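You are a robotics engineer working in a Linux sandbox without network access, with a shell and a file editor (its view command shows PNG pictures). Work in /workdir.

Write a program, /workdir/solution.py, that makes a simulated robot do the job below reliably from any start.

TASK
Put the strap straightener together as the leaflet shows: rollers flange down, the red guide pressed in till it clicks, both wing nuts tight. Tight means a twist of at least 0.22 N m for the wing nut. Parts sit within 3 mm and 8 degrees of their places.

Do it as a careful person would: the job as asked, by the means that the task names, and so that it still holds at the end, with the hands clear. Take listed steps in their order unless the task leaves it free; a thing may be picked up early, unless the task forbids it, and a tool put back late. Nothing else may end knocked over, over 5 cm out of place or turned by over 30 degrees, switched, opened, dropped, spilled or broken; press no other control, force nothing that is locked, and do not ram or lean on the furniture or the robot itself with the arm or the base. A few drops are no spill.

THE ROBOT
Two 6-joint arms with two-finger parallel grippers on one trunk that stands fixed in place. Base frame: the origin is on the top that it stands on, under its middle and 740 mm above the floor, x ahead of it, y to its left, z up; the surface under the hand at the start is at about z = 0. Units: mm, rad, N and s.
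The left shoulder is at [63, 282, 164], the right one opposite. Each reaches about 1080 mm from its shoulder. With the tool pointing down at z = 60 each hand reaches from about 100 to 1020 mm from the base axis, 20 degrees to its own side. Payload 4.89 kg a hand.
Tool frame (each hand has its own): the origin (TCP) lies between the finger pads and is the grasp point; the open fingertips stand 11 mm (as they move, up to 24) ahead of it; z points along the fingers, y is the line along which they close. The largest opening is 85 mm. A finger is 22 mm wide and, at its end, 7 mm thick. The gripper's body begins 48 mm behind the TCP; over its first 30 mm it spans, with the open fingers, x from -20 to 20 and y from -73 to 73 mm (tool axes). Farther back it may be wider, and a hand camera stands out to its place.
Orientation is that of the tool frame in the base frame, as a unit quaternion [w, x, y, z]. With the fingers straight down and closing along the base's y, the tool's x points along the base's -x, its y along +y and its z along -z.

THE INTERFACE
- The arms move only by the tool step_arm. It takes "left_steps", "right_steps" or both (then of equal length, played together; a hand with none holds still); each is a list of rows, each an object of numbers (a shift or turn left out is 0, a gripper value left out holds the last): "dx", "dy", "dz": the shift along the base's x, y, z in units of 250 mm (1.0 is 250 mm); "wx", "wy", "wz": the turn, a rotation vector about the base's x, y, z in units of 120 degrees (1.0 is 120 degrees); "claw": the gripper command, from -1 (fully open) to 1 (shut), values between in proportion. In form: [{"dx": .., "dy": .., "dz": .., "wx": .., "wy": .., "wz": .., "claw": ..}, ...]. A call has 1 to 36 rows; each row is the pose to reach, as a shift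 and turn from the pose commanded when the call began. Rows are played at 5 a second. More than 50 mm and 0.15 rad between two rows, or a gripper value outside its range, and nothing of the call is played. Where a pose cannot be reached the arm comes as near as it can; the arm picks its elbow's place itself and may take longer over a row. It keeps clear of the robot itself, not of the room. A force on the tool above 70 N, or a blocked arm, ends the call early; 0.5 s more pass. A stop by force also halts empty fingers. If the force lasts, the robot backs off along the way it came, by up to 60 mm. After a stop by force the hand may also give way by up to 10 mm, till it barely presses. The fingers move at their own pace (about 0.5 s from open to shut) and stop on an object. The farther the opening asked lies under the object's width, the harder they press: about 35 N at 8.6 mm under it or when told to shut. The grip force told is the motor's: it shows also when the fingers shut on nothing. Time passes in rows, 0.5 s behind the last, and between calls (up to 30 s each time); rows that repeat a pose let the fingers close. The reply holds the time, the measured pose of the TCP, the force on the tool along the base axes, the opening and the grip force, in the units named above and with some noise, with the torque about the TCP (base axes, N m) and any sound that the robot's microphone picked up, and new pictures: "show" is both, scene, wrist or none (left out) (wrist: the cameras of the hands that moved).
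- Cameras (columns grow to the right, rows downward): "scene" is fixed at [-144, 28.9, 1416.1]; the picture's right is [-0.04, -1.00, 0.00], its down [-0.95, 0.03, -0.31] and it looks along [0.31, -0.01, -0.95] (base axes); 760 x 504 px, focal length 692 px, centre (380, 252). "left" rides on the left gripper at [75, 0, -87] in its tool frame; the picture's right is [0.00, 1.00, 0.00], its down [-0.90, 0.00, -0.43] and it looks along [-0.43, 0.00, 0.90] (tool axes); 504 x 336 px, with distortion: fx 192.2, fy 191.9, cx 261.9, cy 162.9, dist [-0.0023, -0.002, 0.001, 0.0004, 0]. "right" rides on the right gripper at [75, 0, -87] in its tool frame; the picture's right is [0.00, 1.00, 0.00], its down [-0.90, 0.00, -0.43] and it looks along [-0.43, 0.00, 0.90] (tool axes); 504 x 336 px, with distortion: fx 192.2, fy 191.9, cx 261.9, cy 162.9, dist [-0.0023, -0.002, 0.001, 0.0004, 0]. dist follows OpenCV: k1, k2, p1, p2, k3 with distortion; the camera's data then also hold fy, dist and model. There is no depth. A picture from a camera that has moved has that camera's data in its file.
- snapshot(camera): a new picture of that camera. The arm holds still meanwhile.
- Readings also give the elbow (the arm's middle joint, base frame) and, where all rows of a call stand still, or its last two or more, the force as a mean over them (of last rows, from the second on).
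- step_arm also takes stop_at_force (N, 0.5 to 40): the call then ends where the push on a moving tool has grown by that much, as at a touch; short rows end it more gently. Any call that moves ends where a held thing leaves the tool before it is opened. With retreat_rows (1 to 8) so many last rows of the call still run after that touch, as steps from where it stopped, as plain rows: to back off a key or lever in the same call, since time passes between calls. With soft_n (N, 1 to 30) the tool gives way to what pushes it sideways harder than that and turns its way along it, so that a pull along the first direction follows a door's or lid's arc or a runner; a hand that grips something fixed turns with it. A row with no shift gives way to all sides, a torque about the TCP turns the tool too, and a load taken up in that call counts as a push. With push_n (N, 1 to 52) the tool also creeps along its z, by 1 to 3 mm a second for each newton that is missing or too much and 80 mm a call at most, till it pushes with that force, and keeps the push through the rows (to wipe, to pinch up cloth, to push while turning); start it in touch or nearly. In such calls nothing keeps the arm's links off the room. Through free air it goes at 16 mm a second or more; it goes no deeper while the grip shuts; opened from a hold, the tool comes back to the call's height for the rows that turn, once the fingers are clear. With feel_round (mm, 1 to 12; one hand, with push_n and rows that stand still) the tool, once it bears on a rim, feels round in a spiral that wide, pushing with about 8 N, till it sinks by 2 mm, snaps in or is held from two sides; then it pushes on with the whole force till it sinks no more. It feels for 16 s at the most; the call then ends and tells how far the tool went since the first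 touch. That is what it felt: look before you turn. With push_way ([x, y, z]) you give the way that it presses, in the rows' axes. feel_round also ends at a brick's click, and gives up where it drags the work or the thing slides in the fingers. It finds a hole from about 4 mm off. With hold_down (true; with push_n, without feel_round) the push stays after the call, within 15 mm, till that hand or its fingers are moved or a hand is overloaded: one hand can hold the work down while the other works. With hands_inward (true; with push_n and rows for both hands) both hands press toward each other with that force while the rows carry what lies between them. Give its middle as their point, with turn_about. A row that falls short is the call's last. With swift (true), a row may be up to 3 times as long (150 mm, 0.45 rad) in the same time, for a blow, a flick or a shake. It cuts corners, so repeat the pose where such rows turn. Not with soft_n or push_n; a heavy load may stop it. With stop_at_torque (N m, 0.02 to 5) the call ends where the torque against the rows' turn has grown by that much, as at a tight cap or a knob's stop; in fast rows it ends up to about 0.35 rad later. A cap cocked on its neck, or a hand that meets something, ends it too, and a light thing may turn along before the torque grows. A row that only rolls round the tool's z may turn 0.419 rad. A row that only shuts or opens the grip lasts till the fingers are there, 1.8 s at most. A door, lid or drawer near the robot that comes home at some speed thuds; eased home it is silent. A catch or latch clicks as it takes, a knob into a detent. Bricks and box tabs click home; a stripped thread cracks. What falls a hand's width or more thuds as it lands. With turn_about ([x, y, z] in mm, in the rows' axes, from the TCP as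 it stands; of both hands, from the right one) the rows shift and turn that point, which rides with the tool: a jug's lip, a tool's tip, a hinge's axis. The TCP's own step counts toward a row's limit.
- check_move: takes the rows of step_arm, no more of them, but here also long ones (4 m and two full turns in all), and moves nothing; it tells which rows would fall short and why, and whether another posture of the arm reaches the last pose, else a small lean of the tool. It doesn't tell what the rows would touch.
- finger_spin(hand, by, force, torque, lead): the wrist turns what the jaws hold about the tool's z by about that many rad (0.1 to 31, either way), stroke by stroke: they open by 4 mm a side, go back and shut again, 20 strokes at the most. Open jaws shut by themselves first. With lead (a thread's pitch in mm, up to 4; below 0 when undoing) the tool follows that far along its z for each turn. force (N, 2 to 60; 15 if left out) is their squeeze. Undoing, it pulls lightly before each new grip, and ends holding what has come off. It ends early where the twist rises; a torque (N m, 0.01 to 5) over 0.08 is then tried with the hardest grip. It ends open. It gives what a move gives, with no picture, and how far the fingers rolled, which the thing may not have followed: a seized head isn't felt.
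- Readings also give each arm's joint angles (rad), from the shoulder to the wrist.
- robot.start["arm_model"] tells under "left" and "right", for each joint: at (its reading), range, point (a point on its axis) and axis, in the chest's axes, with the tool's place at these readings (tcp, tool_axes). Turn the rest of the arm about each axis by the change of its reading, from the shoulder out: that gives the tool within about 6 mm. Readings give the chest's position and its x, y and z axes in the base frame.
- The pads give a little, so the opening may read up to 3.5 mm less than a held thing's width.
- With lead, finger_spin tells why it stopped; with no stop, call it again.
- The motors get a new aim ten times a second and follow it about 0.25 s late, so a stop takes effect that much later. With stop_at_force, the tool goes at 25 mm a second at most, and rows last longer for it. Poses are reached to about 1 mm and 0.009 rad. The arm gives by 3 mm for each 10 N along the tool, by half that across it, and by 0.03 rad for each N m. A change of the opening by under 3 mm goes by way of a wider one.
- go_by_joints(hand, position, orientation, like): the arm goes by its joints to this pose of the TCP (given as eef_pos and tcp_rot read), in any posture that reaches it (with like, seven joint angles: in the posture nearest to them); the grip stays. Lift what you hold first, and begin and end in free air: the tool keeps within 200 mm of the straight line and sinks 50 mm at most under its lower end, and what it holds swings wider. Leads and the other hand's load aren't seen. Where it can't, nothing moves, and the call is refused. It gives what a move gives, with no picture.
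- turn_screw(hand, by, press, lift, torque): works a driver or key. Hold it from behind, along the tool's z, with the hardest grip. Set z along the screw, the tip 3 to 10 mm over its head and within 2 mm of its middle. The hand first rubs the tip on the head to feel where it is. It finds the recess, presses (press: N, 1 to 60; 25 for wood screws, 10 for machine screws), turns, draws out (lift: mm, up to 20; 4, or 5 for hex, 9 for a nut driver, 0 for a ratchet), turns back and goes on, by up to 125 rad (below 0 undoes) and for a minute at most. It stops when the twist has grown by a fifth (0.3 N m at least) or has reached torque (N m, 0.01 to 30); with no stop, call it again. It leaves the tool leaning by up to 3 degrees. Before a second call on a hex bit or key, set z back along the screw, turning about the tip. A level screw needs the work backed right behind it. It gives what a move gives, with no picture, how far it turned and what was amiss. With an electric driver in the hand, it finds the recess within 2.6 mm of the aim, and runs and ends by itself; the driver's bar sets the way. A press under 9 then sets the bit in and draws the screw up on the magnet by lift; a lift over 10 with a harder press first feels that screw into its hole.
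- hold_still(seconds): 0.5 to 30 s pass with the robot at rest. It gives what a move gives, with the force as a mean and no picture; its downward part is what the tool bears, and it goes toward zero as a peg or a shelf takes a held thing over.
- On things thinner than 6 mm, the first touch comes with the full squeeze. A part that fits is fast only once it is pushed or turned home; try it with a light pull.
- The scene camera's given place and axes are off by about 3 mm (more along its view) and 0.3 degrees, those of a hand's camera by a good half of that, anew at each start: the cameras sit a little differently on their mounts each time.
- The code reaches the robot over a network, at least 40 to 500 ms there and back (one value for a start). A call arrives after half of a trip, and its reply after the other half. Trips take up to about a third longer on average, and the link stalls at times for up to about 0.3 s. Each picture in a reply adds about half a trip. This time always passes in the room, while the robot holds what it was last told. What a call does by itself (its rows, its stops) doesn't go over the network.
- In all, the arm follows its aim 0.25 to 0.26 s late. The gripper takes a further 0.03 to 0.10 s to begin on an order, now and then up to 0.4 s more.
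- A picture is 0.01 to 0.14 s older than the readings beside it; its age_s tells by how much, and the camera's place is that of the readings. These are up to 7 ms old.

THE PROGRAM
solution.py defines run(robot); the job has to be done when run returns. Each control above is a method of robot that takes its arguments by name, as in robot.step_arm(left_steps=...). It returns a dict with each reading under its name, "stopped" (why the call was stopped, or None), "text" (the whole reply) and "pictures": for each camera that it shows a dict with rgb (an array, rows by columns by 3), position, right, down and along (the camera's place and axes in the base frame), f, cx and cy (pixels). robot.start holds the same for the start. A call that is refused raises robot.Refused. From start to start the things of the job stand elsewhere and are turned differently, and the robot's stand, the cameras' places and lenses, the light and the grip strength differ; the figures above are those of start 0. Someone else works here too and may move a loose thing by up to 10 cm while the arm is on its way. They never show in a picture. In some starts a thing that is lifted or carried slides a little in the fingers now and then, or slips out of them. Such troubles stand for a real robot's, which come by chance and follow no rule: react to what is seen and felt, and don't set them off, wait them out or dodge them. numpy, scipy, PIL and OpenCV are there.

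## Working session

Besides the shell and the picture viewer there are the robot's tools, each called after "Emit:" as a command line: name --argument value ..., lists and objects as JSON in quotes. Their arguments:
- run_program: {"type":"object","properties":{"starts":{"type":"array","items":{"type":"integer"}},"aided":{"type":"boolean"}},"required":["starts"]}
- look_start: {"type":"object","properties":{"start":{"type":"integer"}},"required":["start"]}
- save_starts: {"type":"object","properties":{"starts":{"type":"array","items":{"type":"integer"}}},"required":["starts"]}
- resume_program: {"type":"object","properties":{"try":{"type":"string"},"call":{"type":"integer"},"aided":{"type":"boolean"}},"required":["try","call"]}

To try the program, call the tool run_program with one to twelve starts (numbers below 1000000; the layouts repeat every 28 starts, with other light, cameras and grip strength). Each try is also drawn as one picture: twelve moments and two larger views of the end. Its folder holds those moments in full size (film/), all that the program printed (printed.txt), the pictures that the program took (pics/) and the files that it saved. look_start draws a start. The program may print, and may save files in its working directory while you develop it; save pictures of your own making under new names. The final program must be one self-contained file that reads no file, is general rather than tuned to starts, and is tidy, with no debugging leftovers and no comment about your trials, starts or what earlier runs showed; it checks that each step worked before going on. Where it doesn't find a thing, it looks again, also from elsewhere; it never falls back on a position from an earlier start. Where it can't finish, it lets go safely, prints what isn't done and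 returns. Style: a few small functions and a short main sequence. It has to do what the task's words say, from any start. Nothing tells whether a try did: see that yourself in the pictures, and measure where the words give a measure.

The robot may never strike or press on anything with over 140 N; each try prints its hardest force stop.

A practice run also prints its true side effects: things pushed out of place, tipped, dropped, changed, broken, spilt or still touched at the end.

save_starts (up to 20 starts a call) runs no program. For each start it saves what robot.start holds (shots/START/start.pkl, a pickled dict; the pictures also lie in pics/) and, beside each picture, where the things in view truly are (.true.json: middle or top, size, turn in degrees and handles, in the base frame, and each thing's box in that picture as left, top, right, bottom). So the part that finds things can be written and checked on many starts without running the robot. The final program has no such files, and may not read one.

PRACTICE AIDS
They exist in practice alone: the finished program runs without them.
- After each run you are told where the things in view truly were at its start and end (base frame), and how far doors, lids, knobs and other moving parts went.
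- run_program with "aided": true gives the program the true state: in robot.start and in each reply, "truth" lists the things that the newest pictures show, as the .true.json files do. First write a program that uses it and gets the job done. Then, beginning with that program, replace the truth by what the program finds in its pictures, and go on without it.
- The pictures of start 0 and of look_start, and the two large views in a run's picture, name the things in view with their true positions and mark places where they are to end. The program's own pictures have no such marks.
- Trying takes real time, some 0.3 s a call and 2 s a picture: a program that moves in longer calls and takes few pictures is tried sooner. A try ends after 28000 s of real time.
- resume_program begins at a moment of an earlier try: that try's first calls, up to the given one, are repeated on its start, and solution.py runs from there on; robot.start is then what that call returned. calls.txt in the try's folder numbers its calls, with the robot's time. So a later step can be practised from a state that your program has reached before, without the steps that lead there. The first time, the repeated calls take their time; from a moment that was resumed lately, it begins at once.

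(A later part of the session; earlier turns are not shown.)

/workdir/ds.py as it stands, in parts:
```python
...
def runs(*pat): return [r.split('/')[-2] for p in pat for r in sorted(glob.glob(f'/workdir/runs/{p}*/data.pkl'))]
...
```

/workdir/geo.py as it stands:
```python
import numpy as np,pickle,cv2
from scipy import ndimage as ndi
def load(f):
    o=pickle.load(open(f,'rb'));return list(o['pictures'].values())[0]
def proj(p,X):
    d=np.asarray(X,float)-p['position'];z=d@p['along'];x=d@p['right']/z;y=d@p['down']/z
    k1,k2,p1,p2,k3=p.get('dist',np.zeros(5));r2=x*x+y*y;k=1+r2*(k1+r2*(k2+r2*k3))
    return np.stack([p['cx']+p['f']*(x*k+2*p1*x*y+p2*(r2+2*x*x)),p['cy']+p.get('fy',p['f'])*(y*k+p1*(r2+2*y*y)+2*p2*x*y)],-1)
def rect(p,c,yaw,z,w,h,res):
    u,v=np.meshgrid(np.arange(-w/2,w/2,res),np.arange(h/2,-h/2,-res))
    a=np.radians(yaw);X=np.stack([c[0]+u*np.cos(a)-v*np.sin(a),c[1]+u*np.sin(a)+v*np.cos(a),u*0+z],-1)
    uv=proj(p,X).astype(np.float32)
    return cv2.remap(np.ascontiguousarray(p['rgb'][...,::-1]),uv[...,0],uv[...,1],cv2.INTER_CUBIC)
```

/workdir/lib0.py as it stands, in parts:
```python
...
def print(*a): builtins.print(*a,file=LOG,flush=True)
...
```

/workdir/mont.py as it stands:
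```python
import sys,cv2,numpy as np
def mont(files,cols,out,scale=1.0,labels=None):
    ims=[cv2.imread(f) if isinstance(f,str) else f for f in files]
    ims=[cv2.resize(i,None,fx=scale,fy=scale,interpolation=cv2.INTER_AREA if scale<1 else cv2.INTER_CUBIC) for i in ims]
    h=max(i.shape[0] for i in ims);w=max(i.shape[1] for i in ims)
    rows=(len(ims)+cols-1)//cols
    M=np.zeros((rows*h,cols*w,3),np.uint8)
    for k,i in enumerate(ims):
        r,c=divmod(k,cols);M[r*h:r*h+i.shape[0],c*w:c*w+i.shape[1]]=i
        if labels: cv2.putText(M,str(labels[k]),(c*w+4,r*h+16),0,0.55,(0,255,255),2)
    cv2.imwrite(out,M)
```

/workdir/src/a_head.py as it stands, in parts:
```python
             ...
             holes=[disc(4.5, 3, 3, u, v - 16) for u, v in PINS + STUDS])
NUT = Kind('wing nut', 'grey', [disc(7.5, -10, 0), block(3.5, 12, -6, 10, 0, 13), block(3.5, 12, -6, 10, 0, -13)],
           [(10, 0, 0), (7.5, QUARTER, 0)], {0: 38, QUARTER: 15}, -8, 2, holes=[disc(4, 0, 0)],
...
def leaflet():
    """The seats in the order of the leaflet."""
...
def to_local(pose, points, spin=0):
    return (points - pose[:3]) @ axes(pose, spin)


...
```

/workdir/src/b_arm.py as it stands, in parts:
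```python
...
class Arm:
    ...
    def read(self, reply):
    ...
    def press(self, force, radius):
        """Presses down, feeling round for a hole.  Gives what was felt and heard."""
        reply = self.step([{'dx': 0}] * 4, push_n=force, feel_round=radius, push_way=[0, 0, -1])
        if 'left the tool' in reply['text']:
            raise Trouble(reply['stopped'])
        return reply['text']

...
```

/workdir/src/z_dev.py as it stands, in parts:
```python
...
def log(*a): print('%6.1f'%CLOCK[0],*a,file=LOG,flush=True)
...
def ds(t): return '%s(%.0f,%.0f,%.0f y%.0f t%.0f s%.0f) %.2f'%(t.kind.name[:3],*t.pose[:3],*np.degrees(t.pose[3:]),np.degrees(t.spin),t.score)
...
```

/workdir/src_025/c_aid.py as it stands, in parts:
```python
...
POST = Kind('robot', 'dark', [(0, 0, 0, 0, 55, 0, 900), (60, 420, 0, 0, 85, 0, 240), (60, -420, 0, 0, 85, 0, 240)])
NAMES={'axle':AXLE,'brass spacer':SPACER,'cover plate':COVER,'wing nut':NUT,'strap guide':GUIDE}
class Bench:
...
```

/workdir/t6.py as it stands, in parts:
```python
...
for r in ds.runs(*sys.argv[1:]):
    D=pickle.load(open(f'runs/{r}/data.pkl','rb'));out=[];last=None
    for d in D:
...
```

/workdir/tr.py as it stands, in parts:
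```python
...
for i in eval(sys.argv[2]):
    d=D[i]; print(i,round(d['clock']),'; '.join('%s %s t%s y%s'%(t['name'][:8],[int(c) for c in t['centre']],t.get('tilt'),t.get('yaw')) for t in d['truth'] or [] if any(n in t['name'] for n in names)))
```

```bash
cd /workdir; grep -vE "TRACK True|SHOWS|press" runs/026_start15/log.txt | cut -c1-230 | sed -n 1,150p
```

```text
  14.4 PIC 0 find_base/looks/look [330.5, 101.1, 398.9, -89.9, 0.2]
  18.0 PIC 1 find_base/looks/look [331.0, 498.7, 398.5, -89.9, -0.0]
  21.6 PIC 2 find_base/calibrate/looks/look [260.5, 551.9, 172.4, -88.1, -0.5]
  25.9 PIC 3 find_base/calibrate/looks/look [292.3, 588.1, 129.5, 2.5, 0.5]
  30.3 PIC 4 find_base/calibrate/looks/look [259.1, 614.5, 170.6, 92.3, 0.0]
  34.6 PIC 5 find_base/calibrate/looks/look [232.0, 583.7, 130.4, 182.6, 0.1]
  34.6 CALIB left 0.86 [ 0.7  1.2 -2.1] [251.0, 571.1, 0.0, -87.7, 0.0]
  47.3 PIC 6 sweep/looks/look [470.3, 834.8, 400.1, -89.8, 0.2]
  50.5 PIC 7 sweep/keep/looks/look [288.1, 1001.2, 219.5, -89.8, -0.2]
  53.0 PIC 8 sweep/keep/looks/look [291.1, 835.3, 219.7, -90.3, -0.2]
  55.6 PIC 9 sweep/keep/looks/look [291.4, 664.2, 222.8, -89.7, 0.2]
  58.2 PIC 10 sweep/keep/looks/look [333.7, 496.0, 217.1, -90.2, -0.0]
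  60.8 PIC 11 sweep/keep/looks/look [328.8, 323.7, 221.5, -89.7, -0.2]
  60.8 THINGS ora(257,404,10 y-120 t0 s0) 0.78 cov(393,493,17 y-87 t0 s0) 0.74 ora(11,299,10 y-179 t0 s0) 0.80 whi(366,810,10 y-163 t0 s0) 0.73 whi(147,931,10 y-142 t0 s0) 0.70 whi(182,849,10 y-160 t0 s0) 0.71 gui(270,246,16 y-7 t
  60.8 PLAN axl(117,657,28 y165 t0 s0) 0.66 left seat [116.9, 662.1, 53.8, 89.7, -11.2] [248.5, 631.8, 55.8, 92.3, -11.2] w 8 crowd 0 checks 15
  84.0 PIC 12 pick_up/refind/look [116.7, 674.8, 124.7, 89.5, -11.2]
  84.0 PLAN axl(115,656,28 y-24 t0 s0) 0.79 left seat [115.8, 660.4, 53.8, 81.0, -11.2] [249.8, 631.7, 55.8, 77.3, -11.2] w 8 crowd 0 checks 3
  87.9 PIC 13 pick_up/look [117.7, 665.4, 78.6, 81.1, -11.5]
  87.9 FINE axl(114,656,28 y-24 t0 s0) 0.71 [-0.89 -0.17  0.  ]
  93.9 l pick_up/grip/step {} [114.5, 660.1, 54.0] w 8.2 F [-0.4, 1.1, 0.0]  T [0.0, -0.01, -0.02]
  95.5 GROUP (1, 3, 4, 12)
  97.6 PIC 14 insert/insert/look [247.6, 629.4, 124.1, 77.6, -11.1] ('axle', [1.6, -0.1, -26.3], 0)
 109.1 PIC 15 look [249.4, 631.7, 125.5, 77.1, -11.7]
 109.1 PLAN axl(106,684,28 y94 t0 s0) 0.81 left seat [106.9, 688.8, 53.8, 79.0, -11.2] [277.5, 604.7, 55.8, 77.3, -11.2] w 8 crowd 3 checks 4
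 113.8 PIC 16 pick_up/refind/look [109.4, 703.6, 122.2, 78.8, -11.2]
 113.8 PLAN axl(105,684,28 y-22 t0 s0) 0.82 left seat [104.6, 689.1, 53.8, 97.9, -11.2] [276.2, 604.8, 55.8, 92.3, -11.2] w 8 crowd 2 checks 3
 118.6 PIC 17 pick_up/look [103.6, 693.7, 80.2, 98.1, -11.3]
 118.6 FINE axl(106,684,28 y-22 t0 s0) 0.77 [ 0.3 -0.1  0. ]
 124.7 l pick_up/grip/step {} [104.3, 688.5, 54.0] w 8.1 F [-0.5, 0.1, 0.3]  T [0.02, -0.05, -0.02]
 129.7 TROUBLE insert DROPPED axle 1 at [120.2, 681.4, 125.4, 97.2, -11.3]
 132.2 PIC 18 look_round/looks/look [119.6, 680.1, 199.2, 97.1, -11.4]
 139.2 PIC 19 look_round/looks/look [263.7, 684.9, 201.1, -89.9, 0.2]
 141.6 PIC 20 look_round/looks/look [333.9, 584.3, 200.3, -89.9, 0.2]
 144.0 PIC 21 look_round/looks/look [263.3, 483.6, 200.5, -89.9, -0.4]
 144.0 THINGS whi(366,810,10 y-135 t0 s0) 0.74 cov(393,493,17 y273 t0 s0) 0.69 ora(258,405,10 y-120 t0 s0) 0.78 win(181,613,10 y93 t0 s0) 0.65 axl(100,713,28 y134 t0 s0) 0.67 axl(81,771,28 y-58 t0 s0) 0.66 axl(90,742,28 y-62 t0 s0
 144.0 PLAN axl(100,713,28 y134 t0 s0) 0.67 left seat [99.5, 713.4, 54.3, 179.2, 0.0] [276.7, 600.0, 56.3, 167.3, 0.0] w 8 crowd 2 checks 8
 163.8 PIC 22 pick_up/refind/look [98.1, 712.4, 123.9, 179.2, 0.2]
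 163.8 PLAN axl(98,713,28 y143 t0 s0) 0.76 left seat [97.9, 713.4, 54.3, 187.8, 0.0] [276.7, 600.0, 56.3, 182.3, 0.0] w 8 crowd 0 checks 3
 167.6 PIC 23 pick_up/look [97.6, 713.9, 82.0, 187.8, 0.2]
 167.6 FINE axl(98,713,28 y143 t0 s0) 0.63 [ 0.04 -0.07  0.  ]
 173.6 l pick_up/grip/step {} [97.6, 713.2, 55.4] w 8.1 F [-0.9, -0.4, 0.1]  T [0.0, 0.01, 0.0]
 177.7 PIC 24 insert/insert/look [276.1, 601.6, 124.9, 181.9, -0.2] ('axle', [0.2, -0.4, -26.9], 0)
 191.7 PIC 25 look [277.3, 600.4, 124.8, 181.9, -0.2]
 191.7 PLAN axl(116,674,28 y158 t0 s0) 0.87 left seat [116.2, 678.8, 53.8, 82.9, -11.2] [252.5, 574.5, 55.8, 47.3, -11.2] w 8 crowd 0 checks 4
 198.2 PIC 26 pick_up/refind/look [117.1, 692.9, 122.8, 83.0, -11.2]
 198.2 PLAN axl(121,680,28 y-39 t0 s0) 0.70 left seat [121.6, 684.8, 53.8, 81.1, -11.2] [252.5, 574.5, 55.8, 47.3, -11.2] w 8 crowd 0 checks 3
 201.6 PIC 27 pick_up/look [122.7, 688.9, 79.6, 81.2, -11.2] ('axle', [-4.8, 0.8, -38.3], 0)
 201.6 FINE axl(120,681,28 y-39 t0 s0) 0.65 [-0.44  1.22  0.  ]
 207.8 l pick_up/grip/step {} [121.7, 685.2, 53.8] w 7.8 F [0.6, -1.1, -0.2]  T [-0.02, 0.01, -0.03]
 211.7 PIC 28 insert/insert/look [253.6, 574.8, 123.4, 47.8, -10.9] ('axle', [-5.8, 0.3, -12.7], 0)
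 226.0 PIC 29 look [256.7, 577.9, 124.8, 46.8, -11.0]
 226.0 PLAN axl(89,742,28 y-62 t0 s0) 0.75 left seat [84.3, 740.5, 53.8, 192.7, -11.2] [281.9, 547.6, 55.8, 47.4, -11.2] w 8 crowd 0 checks 4
 234.3 PIC 30 pick_up/refind/look [69.3, 736.2, 122.5, 192.5, -11.3]
 234.3 PLAN axl(89,742,28 y148 t0 s0) 0.82 left seat [84.5, 740.7, 53.8, 193.0, -11.2] [281.9, 547.6, 55.8, 47.4, -11.2] w 8 crowd 1 checks 3
 237.7 PIC 31 pick_up/look [79.9, 740.6, 80.8, 193.4, -11.2]
 237.7 FINE axl(90,742,28 y148 t0 s0) 0.72 [ 0.47 -0.09  0.  ]
 243.8 l pick_up/grip/step {} [84.9, 741.0, 53.4] w 8.2 F [-0.1, -0.7, 0.7]  T [0.01, -0.03, 0.02]
 253.0 TROUBLE insert DROPPED axle 3 at [281.4, 547.0, 117.7, 47.4, -11.2]
 256.7 PIC 32 look_round/looks/look [280.7, 547.4, 200.9, 47.4, -11.1]
 262.2 PIC 33 look_round/looks/look [264.4, 684.3, 199.4, -89.8, 0.2]
 264.6 PIC 34 look_round/looks/look [333.6, 585.1, 200.0, -89.9, 0.0]
 267.0 PIC 35 look_round/looks/look [261.9, 482.9, 201.2, -90.3, -0.0]
 267.0 THINGS ora(258,404,10 y-120 t0 s0) 0.79 cov(393,492,17 y-87 t0 s0) 0.72 whi(366,810,10 y-135 t0 s0) 0.73 axl(281,544,22 y5 t90 s0) 0.77 spa(379,287,11 y-60 t0 s0) 0.72 win(253,327,10 y214 t0 s0) 0.71 spa(436,336,11 y150 t0 
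 267.0 PLAN axl(281,544,22 y5 t90 s0) 0.77 left RELAY [291.0, 545.3, 46.3, 5.4, 0.0] [390.0, 673.9, 28.3, 0.0, 0.0] w 8 crowd 5 checks 8
 284.7 PIC 36 pick_up/refind/look [291.9, 545.8, 115.2, 5.3, -0.1]
 284.7 PLAN axl(282,545,22 y5 t90 s0) 0.83 left RELAY [292.4, 545.9, 46.3, 5.4, 0.0] [390.0, 673.9, 28.3, 0.0, 0.0] w 8 crowd 5 checks 3
 290.5 PIC 37 pick_up/look [293.4, 545.8, 72.3, 5.8, 0.2]
 290.5 FINE axl(283,545,22 y6 t90 s0) 0.78 [0.22 0.27 0.02]
 296.8 l pick_up/grip/step {} [292.4, 547.4, 49.2] w 0.0 F [-0.4, -0.7, 6.9]  T [-0.05, 0.02, -0.02]
 296.8 TROUBLE pick_up the fingers did not close on the part
 301.4 PIC 38 look_round/looks/look [290.9, 547.5, 199.3, 6.7, -0.2]
 305.8 PIC 39 look_round/looks/look [264.9, 682.9, 200.2, -90.2, 0.1]
 308.2 PIC 40 look_round/looks/look [335.0, 583.7, 200.6, -90.2, 0.1]
 310.6 PIC 41 look_round/looks/look [263.3, 481.9, 198.9, -89.6, -0.0]
 310.6 THINGS ora(258,404,10 y-120 t0 s0) 0.80 cov(393,493,17 y-87 t0 s0) 0.71 axl(281,545,22 y-175 t90 s0) 0.79 whi(366,810,10 y-135 t0 s0) 0.74 win(181,612,10 y93 t0 s0) 0.62 win(253,327,10 y33 t0 s0) 0.67 spa(379,287,11 y-61 t0
 310.6 PLAN axl(281,545,22 y-175 t90 s0) 0.79 left RELAY [291.2, 545.9, 46.3, 185.2, 0.0] [270.0, 793.8, 28.3, 180.0, 0.0] w 8 crowd 5 checks 7
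 334.6 PIC 42 pick_up/refind/look [291.5, 545.4, 115.8, 184.8, -0.1]
 334.6 PLAN axl(280,545,22 y-175 t90 s0) 0.81 left RELAY [290.3, 546.3, 46.3, 185.0, 0.0] [270.0, 793.8, 28.3, 180.0, 0.0] w 8 crowd 5 checks 3
 340.1 PIC 43 pick_up/look [290.5, 547.0, 74.4, 185.2, 0.1]
 340.1 FINE axl(281,545,22 y-174 t90 s0) 0.63 [ 0.45 -0.64  0.01]
 346.1 l pick_up/grip/step {} [291.0, 546.6, 49.3] w 0.0 F [-2.0, -1.1, 10.1]  T [-0.03, 0.1, 0.04]
 346.1 TROUBLE pick_up the fingers did not close on the part
 350.8 PIC 44 look_round/looks/look [290.8, 545.5, 201.6, 185.7, -0.2]
 360.8 PIC 45 look_round/looks/look [263.7, 684.2, 200.5, -90.2, -0.0]
 363.2 PIC 46 look_round/looks/look [333.2, 582.9, 199.2, -90.2, -0.3]
 365.6 PIC 47 look_round/looks/look [265.4, 485.0, 198.5, -89.6, 0.0]
 365.6 THINGS cov(393,493,17 y-87 t0 s0) 0.75 ora(259,405,10 y71 t0 s0) 0.79 whi(367,810,10 y-135 t0 s0) 0.72 axl(282,543,22 y-175 t90 s0) 0.78 spa(434,339,11 y150 t0 s0) 0.71 spa(378,290,11 y-61 t0 s0) 0.71 win(181,612,10 y274 t0
 365.6 PLAN axl(282,543,22 y-175 t90 s0) 0.78 left RELAY [291.8, 544.0, 46.3, 5.3, 0.0] [390.0, 673.8, 28.3, 0.0, 0.0] w 8 crowd 20 checks 7
 382.9 PIC 48 pick_up/refind/look [290.8, 544.1, 118.2, 5.4, 0.1]
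 382.9 PLAN axl(283,543,22 y-175 t90 s0) 0.84 left RELAY [292.8, 544.3, 46.3, 5.2, 0.0] [390.0, 673.8, 28.3, 0.0, 0.0] w 8 crowd 20 checks 3
 389.9 PIC 49 pick_up/look [292.5, 543.3, 73.6, 4.9, 0.0]
 389.9 FINE axl(283,544,22 y-175 t90 s0) 0.78 [0.39 0.17 0.  ]
 396.2 l pick_up/grip/step {} [294.0, 545.3, 49.2] w 0.0 F [0.4, -0.2, 10.3]  T [-0.06, 0.01, 0.04]
 396.2 TROUBLE pick_up the fingers did not close on the part
 401.3 PIC 50 look_round/looks/look [292.9, 544.2, 199.9, 5.4, -0.2]
 405.6 PIC 51 look_round/looks/look [264.1, 683.5, 199.9, -89.9, 0.1]
 408.0 PIC 52 look_round/looks/look [333.0, 584.5, 200.8, -89.9, 0.1]
 410.4 PIC 53 look_round/looks/look [261.9, 484.6, 198.2, -89.9, -0.0]
 410.4 THINGS ora(258,404,10 y-99 t0 s0) 0.80 axl(282,545,22 y5 t90 s0) 0.80 cov(393,493,17 y-87 t0 s0) 0.71 whi(366,810,10 y-134 t0 s0) 0.73 gui(272,238,11 y91 t90 s90) 0.73 win(181,612,10 y-87 t0 s0) 0.62 win(253,327,10 y34 t0 s
 410.4 PLAN axl(81,770,28 y137 t0 s0) 0.63 left seat [84.5, 766.9, 53.8, 137.2, 11.2] [283.6, 544.0, 55.8, 182.4, 11.2] w 8 crowd 2 checks 7
 427.2 PIC 54 pick_up/refind/look [96.9, 756.6, 123.6, 137.2, 11.3]
 427.2 PLAN axl(80,769,28 y22 t0 s0) 0.64 left seat [83.9, 766.3, 53.8, 142.2, 11.2] [283.6, 544.0, 55.8, 182.4, 11.2] w 8 crowd 2 checks 3
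 431.0 PIC 55 pick_up/look [88.3, 763.4, 80.5, 142.0, 11.3]
 431.0 FINE axl(80,769,28 y22 t0 s0) 0.60 [-0.15 -0.15  0.  ]
 437.1 l pick_up/grip/step {} [83.9, 765.9, 53.8] w 8.1 F [0.3, -0.4, -0.2]  T [0.01, 0.01, -0.03]
 441.6 PIC 56 insert/insert/look [281.9, 544.5, 125.5, 182.4, 11.5] ('axle', [1.7, 0.2, -26.4], 0)
 454.1 PIC 57 insert/insert/look [282.2, 542.5, 124.6, 181.9, 12.1] ('axle', [1.9, 0.3, -25.6], 1)
 466.6 PIC 58 look [285.1, 543.5, 124.9, 182.0, 11.3]
 466.6 PLAN axl(282,545,22 y5 t90 s0) 0.80 left RELAY [291.8, 546.2, 46.3, 185.2, 0.0] [270.0, 793.8, 28.3, 180.0, 0.0] w 8 crowd 20 checks 4
 472.3 PIC 59 pick_up/refind/look [291.5, 547.4, 117.2, 185.5, 0.2]
 472.3 PLAN axl(280,553,22 y4 t90 s0) 0.78 left RELAY [290.2, 553.3, 46.3, 184.3, 0.0] [270.0, 793.8, 28.3, 180.0, 0.0] w 8 crowd 50 checks 3
 478.1 PIC 60 pick_up/look [289.8, 552.6, 72.6, 184.2, -0.1]
 478.1 FINE axl(280,553,22 y4 t90 s0) 0.62 [-0.19  0.21 -0.  ]
 484.1 l pick_up/grip/step {} [291.0, 555.4, 49.5] w 0.1 F [0.9, 1.1, 5.1]  T [0.04, 0.01, 0.0]
 484.1 TROUBLE pick_up the fingers did not close on the part
 488.6 PIC 61 look_round/looks/look [288.8, 552.7, 199.5, 183.7, -0.1]
 498.6 PIC 62 look_round/looks/look [261.5, 683.6, 199.3, -89.5, 0.1]
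 501.0 PIC 63 look_round/looks/look [330.8, 583.7, 200.0, -90.4, -0.3]
 503.3 PIC 64 look_round/looks/look [263.6, 483.4, 199.5, -89.9, -0.1]
 503.3 THINGS cov(393,493,17 y-87 t0 s0) 0.76 ora(258,405,10 y-99 t0 s0) 0.79 axl(280,560,22 y-177 t90 s0) 0.81 whi(367,810,10 y-134 t0 s0) 0.72 spa(434,339,11 y150 t0 s0) 0.71 spa(378,289,11 y-64 t0 s0) 0.71 gui(267,241,11 y78 t9
 503.3 PLAN axl(280,560,22 y-177 t90 s0) 0.81 left RELAY [269.7, 560.0, 46.3, 3.1, 0.0] [370.0, 673.7, 28.3, 0.0, 0.0] w 8 crowd 44 checks 7
 515.7 PIC 65 pick_up/refind/look [269.8, 561.0, 114.9, 3.1, 0.3]
 515.7 PLAN axl(281,561,22 y3 t90 s0) 0.83 left RELAY [270.5, 560.0, 46.3, 2.9, 0.0] [370.0, 673.7, 28.3, 0.0, 0.0] w 8 crowd 41 checks 3
 520.6 PIC 66 pick_up/look [269.8, 560.8, 76.7, 3.1, -0.1]
 520.6 FINE axl(282,561,22 y4 t90 s0) 0.81 [1.25 0.45 0.01]
 525.9 l pick_up/go/step {'stop_at_force': 8} [272.4, 559.8, 73.4] w 22.2 F [-0.4, 1.5, -0.6] stopped in row 2 (left hand): the force on the tool changed by as much as was asked; the commanded pose now lies on the row's line, as f
 525.9 TROUBLE pick_up/go stopped in row 2 (left hand): the force on the tool changed by as much as was asked; the commanded pose now lies on the row's line, as far along as the tool got
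 530.7 PIC 67 look_round/looks/look [270.7, 560.9, 199.7, 3.7, 0.2]
 535.0 PIC 68 look_round/looks/look [263.7, 683.3, 199.8, -89.7, 0.0]
 537.3 PIC 69 look_round/looks/look [334.3, 582.3, 202.0, -90.1, -0.3]
 539.7 PIC 70 look_round/looks/look [263.7, 485.3, 198.2, -90.2, -0.1]
 539.7 THINGS ora(258,404,10 y-91 t0 s0) 0.79 axl(279,560,22 y-177 t90 s0) 0.83 cov(393,493,17 y-87 t0 s0) 0.73 whi(366,810,10 y-133 t0 s0) 0.73 win(181,612,10 y273 t0 s0) 0.64 whi(183,847,10 y-66 t0 s0) 0.65 win(253,327,10 y32 t0
 539.7 PLAN axl(279,560,22 y-177 t90 s0) 0.83 left RELAY [269.5, 559.5, 46.3, 3.1, 0.0] [370.0, 673.7, 28.3, 0.0, 0.0] w 8 crowd 62 checks 7
 552.6 PIC 71 pick_up/refind/look [268.3, 557.2, 116.2, 3.1, 0.2]
 552.6 PLAN axl(281,561,22 y-176 t90 s0) 0.83 left RELAY [291.4, 561.3, 46.3, 3.5, 0.0] [390.0, 673.7, 28.3, 0.0, 0.0] w 8 crowd 56 checks 3
 557.4 PIC 72 pick_up/look [291.8, 562.3, 73.6, 3.7, -0.2]
 557.4 FINE axl(281,561,22 y-176 t90 s0) 0.77 [-0.44  0.02  0.01]
 563.3 l pick_up/grip/step {} [291.7, 562.6, 49.1] w 0.0 F [-0.4, 0.1, 9.8]  T [0.0, 0.04, 0.03]
 563.3 TROUBLE pick_up the fingers did not close on the part
 568.0 PIC 73 look_round/looks/look [292.4, 560.9, 198.6, 4.2, 0.6]
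 572.3 PIC 74 look_round/looks/look [262.2, 684.2, 200.8, -90.3, -0.1]
 574.6 PIC 75 look_round/looks/look [334.6, 584.4, 198.9, -89.7, -0.5]
 576.9 PIC 76 look_round/looks/look [262.2, 484.6, 200.0, -90.1, 0.3]
 576.9 THINGS ora(258,404,10 y-91 t0 s0) 0.80 axl(279,559,22 y-177 t90 s0) 0.81 cov(393,492,17 y-87 t0 s0) 0.71 whi(366,810,10 y-133 t0 s0) 0.74 win(181,612,10 y274 t0 s0) 0.64 whi(183,847,10 y-12 t0 s0) 0.64 win(253,327,10 y34 t0
 576.9 PLAN axl(279,559,22 y-177 t90 s0) 0.81 left RELAY [289.2, 559.2, 46.3, 183.4, 0.0] [270.0, 793.6, 28.3, 180.0, 0.0] w 8 crowd 53 checks 7
 595.1 PIC 77 pick_up/refind/look [288.1, 558.8, 116.2, 183.3, 0.1]
 595.1 PLAN axl(279,559,22 y-177 t90 s0) 0.75 left RELAY [288.8, 559.6, 46.3, 182.9, 0.0] [270.0, 793.6, 28.3, 180.0, 0.0] w 8 crowd 58 checks 3
 600.2 PIC 78 pick_up/look [291.1, 560.7, 76.9, 183.2, 0.2]
 600.2 FINE axl(279,559,22 y-178 t90 s0) 0.59 [ 0.01 -0.14 -0.01]
 611.1 l pick_up/grip/step {} [289.0, 559.3, 49.0] w 0.1 F [-0.2, -0.9, 10.3]  T [-0.02, 0.07, 0.02]
```

```bash
cd /workdir; cat > ev <<'E'
#!/bin/bash
# events of one run: ev RUN from to
awk -v a=${2:-0} -v b=${3:-99999} '$1>=a && $1<=b' runs/$1/log.txt | grep -vE "TRACK True|look_round/looks|calibrate/looks|keep/looks|FINE|refind/look" | sed 's/; the commanded pose.*//; s/the force on the tool changed by as much as was asked/TOUCH/; s/ checks [0-9]*//; s/ T \[.*//' | cut -c1-${4:-200}
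E
chmod +x ev; ./ev 026_start19 150 900 190 | grep -v "pick_up/look" | head -120
```

```text
 157.5 THINGS cov(375,86,17 y-97 t0 s0) 0.81 ora(158,166,10 y-160 t0 s0) 0.82 whi(379,285,10 y-173 t0 s0) 0.80 whi(71,167,10 y176 t0 s0) 0.75 gui(273,-114,16 y-80 t0 s0) 0.73 spa(451,23,11 y
 157.5 PLAN axl(231,312,28 y-40 t0 s0) 0.87 left seat [232.6, 307.7, 53.8, -70.3, -11.2] [268.9, 64.1, 55.8, -67.1, -11.2] w 8 crowd 4
 170.3 PLAN axl(231,314,28 y-34 t0 s0) 0.86 left seat [230.9, 304.6, 53.7, -93.6, -22.5] [268.3, 59.3, 55.7, -82.1, -22.5] w 8 crowd 1
 181.1 l pick_up/grip/step {} [230.0, 305.0, 53.6] w 7.6 F [1.0, 0.7, -0.6] 
 185.3 PIC 29 insert/insert/look [268.9, 59.2, 124.2, -82.0, -22.6] ('axle', [1.5, 0.3, -26.7], 0)
 195.7 l insert/insert/press/step {'push_n': 10, 'feel_round': 4} [268.4, 59.0, 55.5] w 7.6 F [1.2, 0.3, 1.4] stopped in row 4 (left hand): it sank and bears again, or is held from two sides
 198.3 PIC 30 look [268.5, 56.7, 126.5, -82.5, -23.7]
 198.3 SHOWS axle 1 0.8
 198.3 PLAN axl(241,342,28 y-55 t0 s0) 0.82 left seat [242.8, 337.3, 53.8, 109.6, 11.2] [242.6, 32.8, 55.8, 67.8, 11.2] w 8 crowd 0
 207.8 PLAN axl(243,341,28 y-55 t0 s0) 0.71 left seat [244.3, 336.7, 53.8, 109.6, 11.2] [242.6, 32.8, 55.8, 67.8, 11.2] w 8 crowd 0
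 217.2 l pick_up/grip/step {} [243.7, 336.8, 53.2] w 8.0 F [-0.3, 0.2, 1.0] 
 221.6 PIC 33 insert/insert/look [239.9, 35.0, 127.4, 67.9, 10.9] ('axle', [0.5, -0.1, -26.0], 0)
 233.5 l insert/insert/press/step {'push_n': 10, 'feel_round': 4} [241.6, 32.3, 55.2] w 8.0 F [0.6, 0.7, 0.5] stopped in row 4 (left hand): it sank and bears again, or is held from two sides
 236.2 PIC 34 look [241.2, 31.8, 125.9, 68.0, 11.3]
 236.2 SHOWS axle 1 0.78
 243.6 PIC 35 pick_up/find/sweep/looks/look [470.3, 301.3, 400.0, -89.8, -0.2]
 256.2 THINGS cov(375,87,17 y-96 t0 s0) 0.83 ora(158,167,10 y-160 t0 s0) 0.83 whi(379,286,10 y-59 t0 s0) 0.80 ora(399,-194,10 y167 t0 s0) 0.81 whi(324,473,10 y-96 t0 s0) 0.80 whi(71,168,10 y
 256.2 PLAN axl(254,370,28 y-45 t0 s0) 0.79 left seat [262.6, 372.4, 53.7, 14.6, -22.5] [284.6, 14.6, 55.7, 7.8, -22.5] w 8 crowd 0
 271.7 PLAN axl(253,369,28 y-87 t0 s0) 0.85 left seat [261.4, 372.0, 53.7, 18.0, -22.5] [284.6, 14.6, 55.7, 7.8, -22.5] w 8 crowd 0
 281.2 l pick_up/grip/step {} [260.8, 372.5, 53.5] w 7.9 F [0.7, -0.1, 0.9] 
 287.8 TROUBLE insert DROPPED axle 3 at [286.6, 12.9, 116.8, 7.8, -22.5]
 300.6 SHOWS axle 4 0.24
 300.6 THINGS cov(375,86,17 y-97 t0 s0) 0.82 ora(158,167,10 y-160 t0 s0) 0.81 whi(379,285,10 y-59 t0 s0) 0.79 whi(71,167,10 y-39 t0 s0) 0.73 axl(256,12,22 y-175 t90 s0) 0.80 gui(273,-114,16 
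 300.6 PLAN axl(256,12,22 y-175 t90 s0) 0.80 left RELAY [266.0, 13.4, 46.3, 5.1, 0.0] [388.7, -103.8, 28.3, 330.0, 0.0] w 8 crowd 7
 318.4 PLAN axl(257,13,22 y5 t90 s0) 0.86 left RELAY [267.0, 13.6, 46.3, 5.4, 0.0] [388.7, -103.8, 28.3, 330.0, 0.0] w 8 crowd 6
 331.0 l pick_up/grip/step {} [268.3, 12.7, 49.2] w 0.0 F [-0.7, 0.3, 7.1] 
 331.0 TROUBLE pick_up the fingers did not close on the part
 343.7 SHOWS axle 4 0.05
 343.7 THINGS ora(159,167,10 y148 t0 s0) 0.82 cov(375,87,17 y-96 t0 s0) 0.81 whi(379,285,10 y-59 t0 s0) 0.81 whi(71,167,10 y152 t0 s0) 0.75 axl(256,12,22 y-175 t90 s0) 0.81 gui(273,-114,16 y
 343.7 PLAN axl(256,12,22 y-175 t90 s0) 0.81 left RELAY [265.7, 12.6, 46.3, -174.9, 0.0] [375.0, -90.2, 28.3, 300.0, 0.0] w 8 crowd 9
 361.5 PLAN axl(255,11,22 y-175 t90 s0) 0.72 left RELAY [264.8, 12.3, 46.3, -175.0, 0.0] [375.0, -90.2, 28.3, 300.0, 0.0] w 8 crowd 12
 373.1 l pick_up/grip/step {} [265.2, 11.5, 45.9] w 7.1 F [-0.4, 0.5, 0.4] 
 381.8 l set_down/go/step {'stop_at_force': 3} [374.3, -89.6, 27.9] w 7.1 F [-0.4, 0.1, 0.7] stopped in row 5 (left hand): TOUCH
 392.6 SHOWS axle 4 0.0
 392.6 THINGS cov(375,86,17 y-97 t0 s0) 0.83 ora(159,167,10 y148 t0 s0) 0.82 whi(379,285,10 y-59 t0 s0) 0.81 whi(71,167,10 y175 t0 s0) 0.75 gui(273,-114,16 y-76 t0 s0) 0.76 spa(451,23,11 y-1
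 392.6 PLAN axl(258,95,28 y-90 t0 s0) 0.45 left seat [258.2, 94.5, 54.3, -149.9, 0.0] [274.7, 12.9, 56.3, 217.8, 0.0] w 8 crowd 6
 407.6 PLAN axl(257,92,28 y-90 t0 s0) 0.87 left seat [256.5, 92.5, 54.3, -164.9, 0.0] [274.7, 12.9, 56.3, 202.8, 0.0] w 8 crowd 12
 417.3 l pick_up/grip/step {} [252.7, 93.1, 55.2] w 7.6 F [0.1, 0.2, -0.2] 
 420.7 PIC 61 insert/insert/look [274.9, 12.8, 126.6, -156.9, -0.0] ('axle', [-8.7, 0.2, -13.6], 0)
 444.1 l insert/insert/press/step {'push_n': 10, 'feel_round': 4} [273.6, 13.6, 54.9] w 7.6 F [-1.6, 1.4, 8.3]  the left tool went since the first touch: [1.2, 0.8, 0.0]
 447.4 PIC 62 look [274.5, 15.3, 121.8, -157.0, 0.3]
 447.4 SHOWS axle 1 0.69
 465.7 PLAN axl(379,-99,4 y-61 t90 s0) 0.60 right seat [367.2, -77.5, 25.5, 118.5, -45.0] [242.8, 0.9, 54.0, -67.2, 45.0] w 8 crowd 0
 482.2 CALIB right 0.9 [-0.3  0.2 -0.5] [244.9, 38.1, 0.0, -82.2, 0.0]
 488.9 PLAN axl(380,-99,4 y-61 t90 s0) 0.66 right seat [368.8, -78.4, 25.5, 118.7, -45.0] [244.2, 2.4, 54.0, -67.2, 45.0] w 8 crowd 1
 497.6 r pick_up/grip/step {} [368.3, -78.1, 24.9] w 7.7 F [1.2, 0.7, 1.3] 
 508.3 TROUBLE insert DROPPED axle 4 at [243.4, 2.3, 98.8, -67.2, 45.0]
 522.5 SHOWS axle 4 -0.01
 522.5 THINGS cov(375,87,17 y-96 t0 s0) 0.77 ora(399,-193,10 y-11 t0 s0) 0.79 ora(160,168,10 y148 t0 s0) 0.80 axl(258,-57,22 y-82 t90 s0) 0.79 gui(274,-113,16 y103 t0 s0) 0.73 whi(73,168,10 
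 522.5 PLAN axl(258,-57,22 y-82 t90 s0) 0.79 right RELAY [259.4, -67.3, 46.3, 97.9, 0.0] [295.0, 253.7, 28.3, 120.0, 0.0] w 8 crowd 10
 534.4 PLAN axl(258,-56,22 y98 t90 s0) 0.73 right RELAY [258.9, -66.2, 46.3, 98.0, 0.0] [295.0, 253.7, 28.3, 120.0, 0.0] w 8 crowd 15
 545.6 r pick_up/grip/step {} [259.5, -65.9, 49.1] w 0.2 F [0.3, -0.5, 5.3] 
 545.6 TROUBLE pick_up the fingers did not close on the part
 555.7 SHOWS axle 4 -0.0
 555.7 THINGS cov(375,88,17 y263 t0 s0) 0.80 ora(400,-192,10 y-4 t0 s0) 0.80 ora(159,168,10 y-28 t0 s0) 0.81 axl(261,-56,22 y98 t90 s0) 0.82 win(222,-116,10 y82 t0 s0) 0.75 gui(274,-112,16 y
 555.7 PLAN axl(283,15,28 y-8 t0 s0) 0.49 right seat [282.7, 15.3, 54.3, 6.6, 0.0] [252.7, -17.2, 56.3, 22.8, 0.0] w 8 crowd 0
 566.5 PLAN axl(288,18,28 y-17 t0 s0) 0.73 right seat [287.7, 18.0, 54.3, 12.7, 0.0] [252.7, -17.2, 56.3, 22.8, 0.0] w 8 crowd 1
 575.6 r pick_up/grip/step {} [290.4, 19.3, 54.3] w 7.9 F [-0.7, -0.6, -1.1] 
 578.8 PIC 81 insert/insert/look [254.9, -16.6, 124.1, 22.5, -0.0] ('axle', [-9.5, 0.3, -13.1], 1)
 602.1 r insert/insert/press/step {'push_n': 10, 'feel_round': 4} [253.7, -16.6, 54.0] w 7.9 F [-3.2, -1.7, 8.6]  the right tool went since the first touch: [-0.2, 0.7, -0.2]
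 605.0 PIC 82 look [254.0, -15.8, 123.7, 22.7, -0.1]
 605.0 SHOWS axle 1 0.68
 605.0 PLAN whi(72,168,10 y175 t0 s0) 0.72 right seat [72.1, 168.4, 31.5, 144.6, 0.0] [238.1, 93.5, 49.5, 112.7, 0.0] w 32 crowd 0
 612.4 PLAN whi(72,168,10 y147 t0 s0) 0.75 right seat [71.6, 168.3, 31.5, 146.9, 0.0] [238.1, 93.5, 49.5, 112.7, 0.0] w 32 crowd 0
 622.1 r pick_up/grip/step {} [70.3, 168.7, 32.6] w 30.4 F [-0.7, -1.1, 0.3] 
 626.1 PIC 85 insert/insert/look [236.4, 93.7, 129.9, 112.7, -0.0] ('roller', [-0.9, -0.3, -21.9], 0)
 648.4 r insert/insert/press/step {'push_n': 10, 'feel_round': 4} [238.8, 94.2, 85.0] w 30.4 F [-0.6, -1.3, 7.7]  the right tool went since the first touch: [1.1, -1.2, 0.0]
 649.8 PIC 86 insert/insert/look [237.9, 93.2, 122.5, 112.2, -0.0] ('roller', [-0.2, -0.0, -21.5], 0)
 664.9 r insert/insert/press/step {'push_n': 10, 'feel_round': 4} [236.6, 91.8, 50.7] w 30.4 F [-0.3, 2.0, 1.2] stopped in row 4 (right hand): it sank and bears again, or is held from two si
 667.6 PIC 87 look [235.5, 92.4, 125.6, 112.8, 1.0]
 667.6 SHOWS white roller 1 0.82
 667.6 PLAN ora(159,168,10 y-28 t0 s0) 0.81 right seat [159.4, 167.6, 31.5, 106.8, 0.0] [267.8, 69.2, 49.5, 112.6, 0.0] w 32 crowd 3
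 671.9 PLAN ora(159,167,10 y105 t0 s0) 0.83 right seat [158.7, 167.4, 31.5, 104.6, 0.0] [267.8, 69.2, 49.5, 112.6, 0.0] w 32 crowd 3
 681.5 r pick_up/grip/step {} [158.1, 167.6, 31.9] w 31.0 F [-0.2, -0.1, 0.3] 
 685.3 PIC 90 insert/insert/look [269.1, 68.0, 122.9, 112.6, -0.1] ('roller', [-0.9, 0.5, -20.9], 0)
 711.9 r insert/insert/press/step {'push_n': 10, 'feel_round': 4} [266.9, 70.0, 49.6] w 30.2 F [-0.6, -2.8, 9.1]  the right tool went since the first touch: [-0.5, 0.9, -0.1]
 714.9 PIC 91 look [268.4, 71.1, 121.0, 114.6, -0.4]
 714.9 SHOWS orange roller 1 0.7
 714.9 PLAN whi(379,285,10 y-59 t0 s0) 0.81 right seat [379.1, 284.9, 31.5, 90.6, 0.0] [245.3, 37.7, 49.5, 82.7, 0.0] w 32 crowd 3
 720.0 PLAN whi(380,286,10 y85 t0 s0) 0.77 right seat [379.6, 286.1, 31.5, 85.3, 0.0] [245.3, 37.7, 49.5, 82.7, 0.0] w 32 crowd 3
 729.7 r pick_up/grip/step {} [381.0, 287.2, 29.3] w 31.8 F [0.1, 0.0, 0.9] 
 734.3 PIC 94 insert/insert/look [244.3, 36.2, 123.4, 83.0, 0.0] ('roller', [-2.2, 0.0, -18.4], 0)
 757.5 r insert/insert/press/step {'push_n': 10, 'feel_round': 4} [241.8, 37.7, 47.3] w 30.2 F [9.2, -5.7, 8.1]  the right tool went since the first touch: [-2.8, -1.4, 0.0]
 776.4 PIC 95 look [239.1, 38.1, 120.9, 83.7, 0.4]
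 776.4 SHOWS white roller 1 0.83
 776.4 PLAN ora(400,-192,10 y-4 t0 s0) 0.80 right seat [404.1, -191.3, 31.0, 11.4, -11.2] [279.6, 13.5, 49.0, -7.3, -11.2] w 32 crowd 1
 785.4 PLAN ora(400,-193,10 y-4 t0 s0) 0.81 right seat [404.1, -191.9, 31.0, 11.4, -11.2] [279.6, 13.5, 49.0, -7.3, -11.2] w 32 crowd 1
 806.6 r pick_up/grip/step {} [404.1, -191.2, 32.0] w 30.3 F [1.1, 0.0, 0.6] 
 812.4 PIC 98 insert/insert/look [276.0, 14.6, 124.5, -7.6, -11.4] ('roller', [-1.8, -0.4, -21.3], 0)
 845.6 r insert/insert/press/step {'push_n': 10, 'feel_round': 4} [278.5, 11.4, 49.7] w 30.3 F [-1.7, -0.6, 11.2]  the right tool went since the first touch: [1.3, -1.8, -0.1]
 849.3 PIC 99 look [277.5, 10.5, 123.3, -6.0, -11.1]
 849.3 SHOWS orange roller 1 0.77
 872.6 PLAN whi(324,473,10 y-96 t0 s0) 0.80 left seat [323.6, 472.6, 31.5, -35.7, 0.0] [251.8, -17.7, 49.5, 262.7, 0.0] w 32 crowd 0
 879.2 PLAN whi(324,472,10 y-96 t0 s0) 0.83 left seat [324.0, 472.3, 31.5, -35.7, 0.0] [251.8, -17.7, 49.5, 262.7, 0.0] w 32 crowd 0
 892.4 l pick_up/grip/step {} [324.1, 472.3, 31.5] w 32.0 F [-0.1, -0.5, -0.2] 
 898.9 PIC 102 insert/insert/look [251.8, -19.0, 127.0, -97.1, 0.0] ('roller', [-1.0, 0.1, -21.0], 0)
```

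```bash
cd /workdir; cat off.py ds.py | head -70; du -sh runs/026_*/data.pkl
```

```text
import ds,types,time,numpy as np,cv2
from mont import mont
import glob
for f in ('a_head','b_arm','c_see','c_bench','d_job'): exec(compile(open(f'/workdir/src/{f}.py').read(),f,'exec'))
MOUNT={}
class FakeRobot:
    def __init__(s,reply): s.start=dict(reply,arm_model={'left':{'point':[[60,420,0]]},'right':{'point':[[60,-420,0]]}})
def mkview(d):
    A=Arm(FakeRobot(d['reply']),d['hand']);A.mount=d['mount'].copy() if 'mount' in d else MOUNT.setdefault((d['run'],d['hand']),np.zeros(3));v=View(d['pic'],A);v.d=d;return v
def truth(d,name): return [t for t in d['truth'] if t['name']==name]
def true_base(d):
    t=truth(d,'straightener base')
    if not t: return None
    p=np.r_[t[0]['centre'][:2],0,np.radians(t[0]['yaw']),0];p[:3]=to_world(p,[12.5,-13.5,0]);return p
def overlay(v,things,S=2,colour=None):
    I=v.d['pic']['rgb'][...,::-1].copy() if colour is None else np.uint8(np.dstack([v.maps[colour]*255]*3))
    I[v.valid==0]=I[v.valid==0]//2+np.uint8([60,0,60]);I=cv2.resize(I,None,fx=S,fy=S,interpolation=cv2.INTER_CUBIC)
    for t in things:
        k=t.kind;up=abs(t.pose[4])<.5
        for sh in v.project(to_world(t.pose,corners((*(up and k.faces or k.solids),*(k.holes if up else ()))),t.spin)):
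            cv2.polylines(I,[cv2.convexHull(np.int32(np.clip((sh+.5)*S-.5,-5000,5000)*8))],True,(0,255,255),1,cv2.LINE_AA,3)
    return I
import pickle,cv2,glob,numpy as np,types
from mont import mont
from geo import proj
def load(run):
    D=pickle.load(open(f'/workdir/runs/{run}/data.pkl','rb'))
    for i,d in enumerate(D): d['pic']['rgb']=cv2.imdecode(d['pic']['rgb'],1);d['run']=run;d['i']=i
    return D
def runs(*pat): return [r.split('/')[-2] for p in pat for r in sorted(glob.glob(f'/workdir/runs/{p}*/data.pkl'))]
def crop(d,X,r=32,img=None):
    u,v=proj(d['pic'],X).round().astype(int);I=d['pic']['rgb'][...,::-1] if img is None else img
    I=cv2.copyMakeBorder(np.ascontiguousarray(I),200,200,200,200,0);return I[v+200-r:v+200+r,u+200-r:u+200+r]
34M	runs/026_start10/data.pkl
64M	runs/026_start11/data.pkl
75M	runs/026_start14/data.pkl
45M	runs/026_start15/data.pkl
51M	runs/026_start16/data.pkl
27M	runs/026_start17/data.pkl
31M	runs/026_start18/data.pkl
39M	runs/026_start19/data.pkl
23M	runs/026_start20/data.pkl
92M	runs/026_start21/data.pkl
91M	runs/026_start22/data.pkl
```

```bash
cd /workdir; cat > t30.py <<'E'
import pickle,sys,re,numpy as np,glob
from off import *
for r in ds.runs(*sys.argv[1:]):
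    D=pickle.load(open(f'runs/{r}/data.pkl','rb'))
    L=open(f'runs/{r}/log.txt').read().split('\n')
    for l in L:
        if 'TROUBLE' in l and ('DROPPED' in l or 'left the tool' in l):
            t=float(l.split()[0]);idx=[i for i,d in enumerate(D) if d['clock']>t][:4]
            if not idx: continue
            seen={};b=D[idx[0]]['base']
            for i in idx:
                for x in D[i]['truth'] or []:
                    if x['name'] in('axle','roller','brass spacer','wing nut','strap guide','cover plate'):
                        c=np.array(x['centre']);k=(x['name'],*(c/3).round())
                        if not any(n==x['name'] and np.linalg.norm(c-y)<3 for n,y,_ in seen.values()): seen[k]=(x['name'],c,x)
            out=[]
            for n,c,x in seen.values():
                u=to_local(b,c);usual={'axle':(28,30),'roller':(11,),'brass spacer':(11,),'wing nut':(10,),'strap guide':(17,),'cover plate':(17,)}[n]
                seat=any(np.linalg.norm(u[:2]-s.at[:2])<2.5 and abs(u[2]-s.at[2]+8*(n=='wing nut'))<2 and n.split()[-1][:4] in s.kind.name+' plat' for s in leaflet())
                if (min(abs(c[2]-h) for h in usual)>1.2 or x['tilt']>5) and not (seat and x['tilt']<5): out.append('%s %s t%s'%(n,u.round().astype(int).tolist(),x['tilt']))
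            print(r[4:],idx[0],re.sub(r'.*TROUBLE \S+','',l)[:42],'->',out)
E
python3 t30.py 026
```

```text
start10 21  DROPPED axle 2 at [246.1, -39.4, 125.0, - -> ['axle [1, 18, 22] t90']
start10 49  DROPPED orange roller 6 at [277.8, -14.5, -> ['roller [-18, 41, 34] t96']
start10 130  DROPPED wing nut 14 at [277.7, 48.8, 125. -> []
start10 146  DROPPED wing nut 15 at [281.5, -130.2, 12 -> ['wing nut [70, 144, 8] t90']
start11 37  DROPPED white roller 5 at [173.2, -43.4,  -> ['roller [-55, -3, 58] t16']
start11 62  DROPPED white roller 7 at [187.8, -96.9,  -> ['roller [-74, -110, 16] t96', 'axle [-49, -3, 41] t0']
start11 72  DROPPED orange roller 8 at [217.1, -117.1 -> ['roller [-73, -111, 16] t96', 'roller [79, 8, 29] t180', 'axle [-49, -5, 41] t0']
start11 126  DROPPED white roller 9 at [201.7, -155.5, -> ['roller [-75, -111, 16] t96', 'roller [109, 13, 29] t180', 'axle [-50, -5, 41] t0']
start11 286  stopped in row 6 (left hand): the held th -> ['roller [184, 61, 16] t96', 'axle [-39, -3, 22] t90']
start14 17  DROPPED axle 1 at [270.9, 42.6, 125.0, -1 -> ['axle [-29, 29, 22] t90']
start14 53  DROPPED axle 3 at [207.5, 81.5, 125.2, 10 -> ['axle [-70, -45, 23] t0', 'axle [-38, 37, 22] t90']
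start15 18  DROPPED axle 1 at [120.2, 681.4, 125.4, 9 -> ['axle [-111, -126, 43] t0']
start15 32  DROPPED axle 3 at [281.4, 547.0, 117.7, 4 -> ['axle [27, 28, 22] t90']
start16 21  DROPPED axle 2 at [257.9, -111.4, 125.0,  -> ['axle [2, 1, 22] t90']
start17 37  DROPPED white roller 5 at [241.9, 28.3, 1 -> ['roller [-71, 13, 34] t96']
start17 57  DROPPED white roller 7 at [243.0, -29.4,  -> ['roller [11, 14, 34] t96']
start18 37  DROPPED white roller 5 at [227.9, 51.8, 9 -> ['roller [-25, 3, 34] t96']
start18 43  stopped in row 5 (left hand): the held th -> ['roller [-25, 3, 34] t96']
start18 63  DROPPED white roller 7 at [229.1, -1.5, 1 -> ['roller [-6, -4, 59] t30']
start18 80  DROPPED orange roller 8 at [172.1, -67.2, -> ['roller [105, -47, 11] t180']
start18 113  DROPPED white roller 9 at [371.0, 237.7,  -> []
start19 17  DROPPED axle 1 at [267.9, 93.6, 125.1, -7 -> ['axle [-56, 25, 41] t0']
start19 43  DROPPED axle 3 at [286.6, 12.9, 116.8, 7. -> ['axle [26, 8, 22] t90', 'axle [-56, 24, 41] t0']
start19 69  DROPPED axle 4 at [243.4, 2.3, 98.8, -67. -> ['axle [97, -1, 22] t90', 'axle [26, 33, 41] t0']
start19 153  DROPPED guide 12 at [241.9, 161.1, 125.0, -> ['axle [95, 4, 22] t90', 'roller [28, 24, 29] t0', 'roller [60, 4, 34] t18', 'axle [81, -19, 22] t90']
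start20 17  DROPPED axle 1 at [211.5, 17.3, 125.0, -1 -> ['axle [-8, -47, 4] t90']
start20 31  DROPPED axle 3 at [255.9, -65.4, 125.0, - -> ['axle [15, 48, 22] t90', 'axle [-8, -46, 4] t90']
start21 58  DROPPED spacer 10 at [281.7, 44.3, 125.0, -> ['brass spacer [-68, 23, 26] t90']
start22 17  DROPPED axle 1 at [116.0, 168.0, 124.8, - -> ['axle [-156, -86, 4] t90']
start22 35  DROPPED axle 3 at [136.3, 165.1, 124.9, 1 -> ['axle [-144, -101, 7] t81', 'axle [-173, -93, 4] t90']
```

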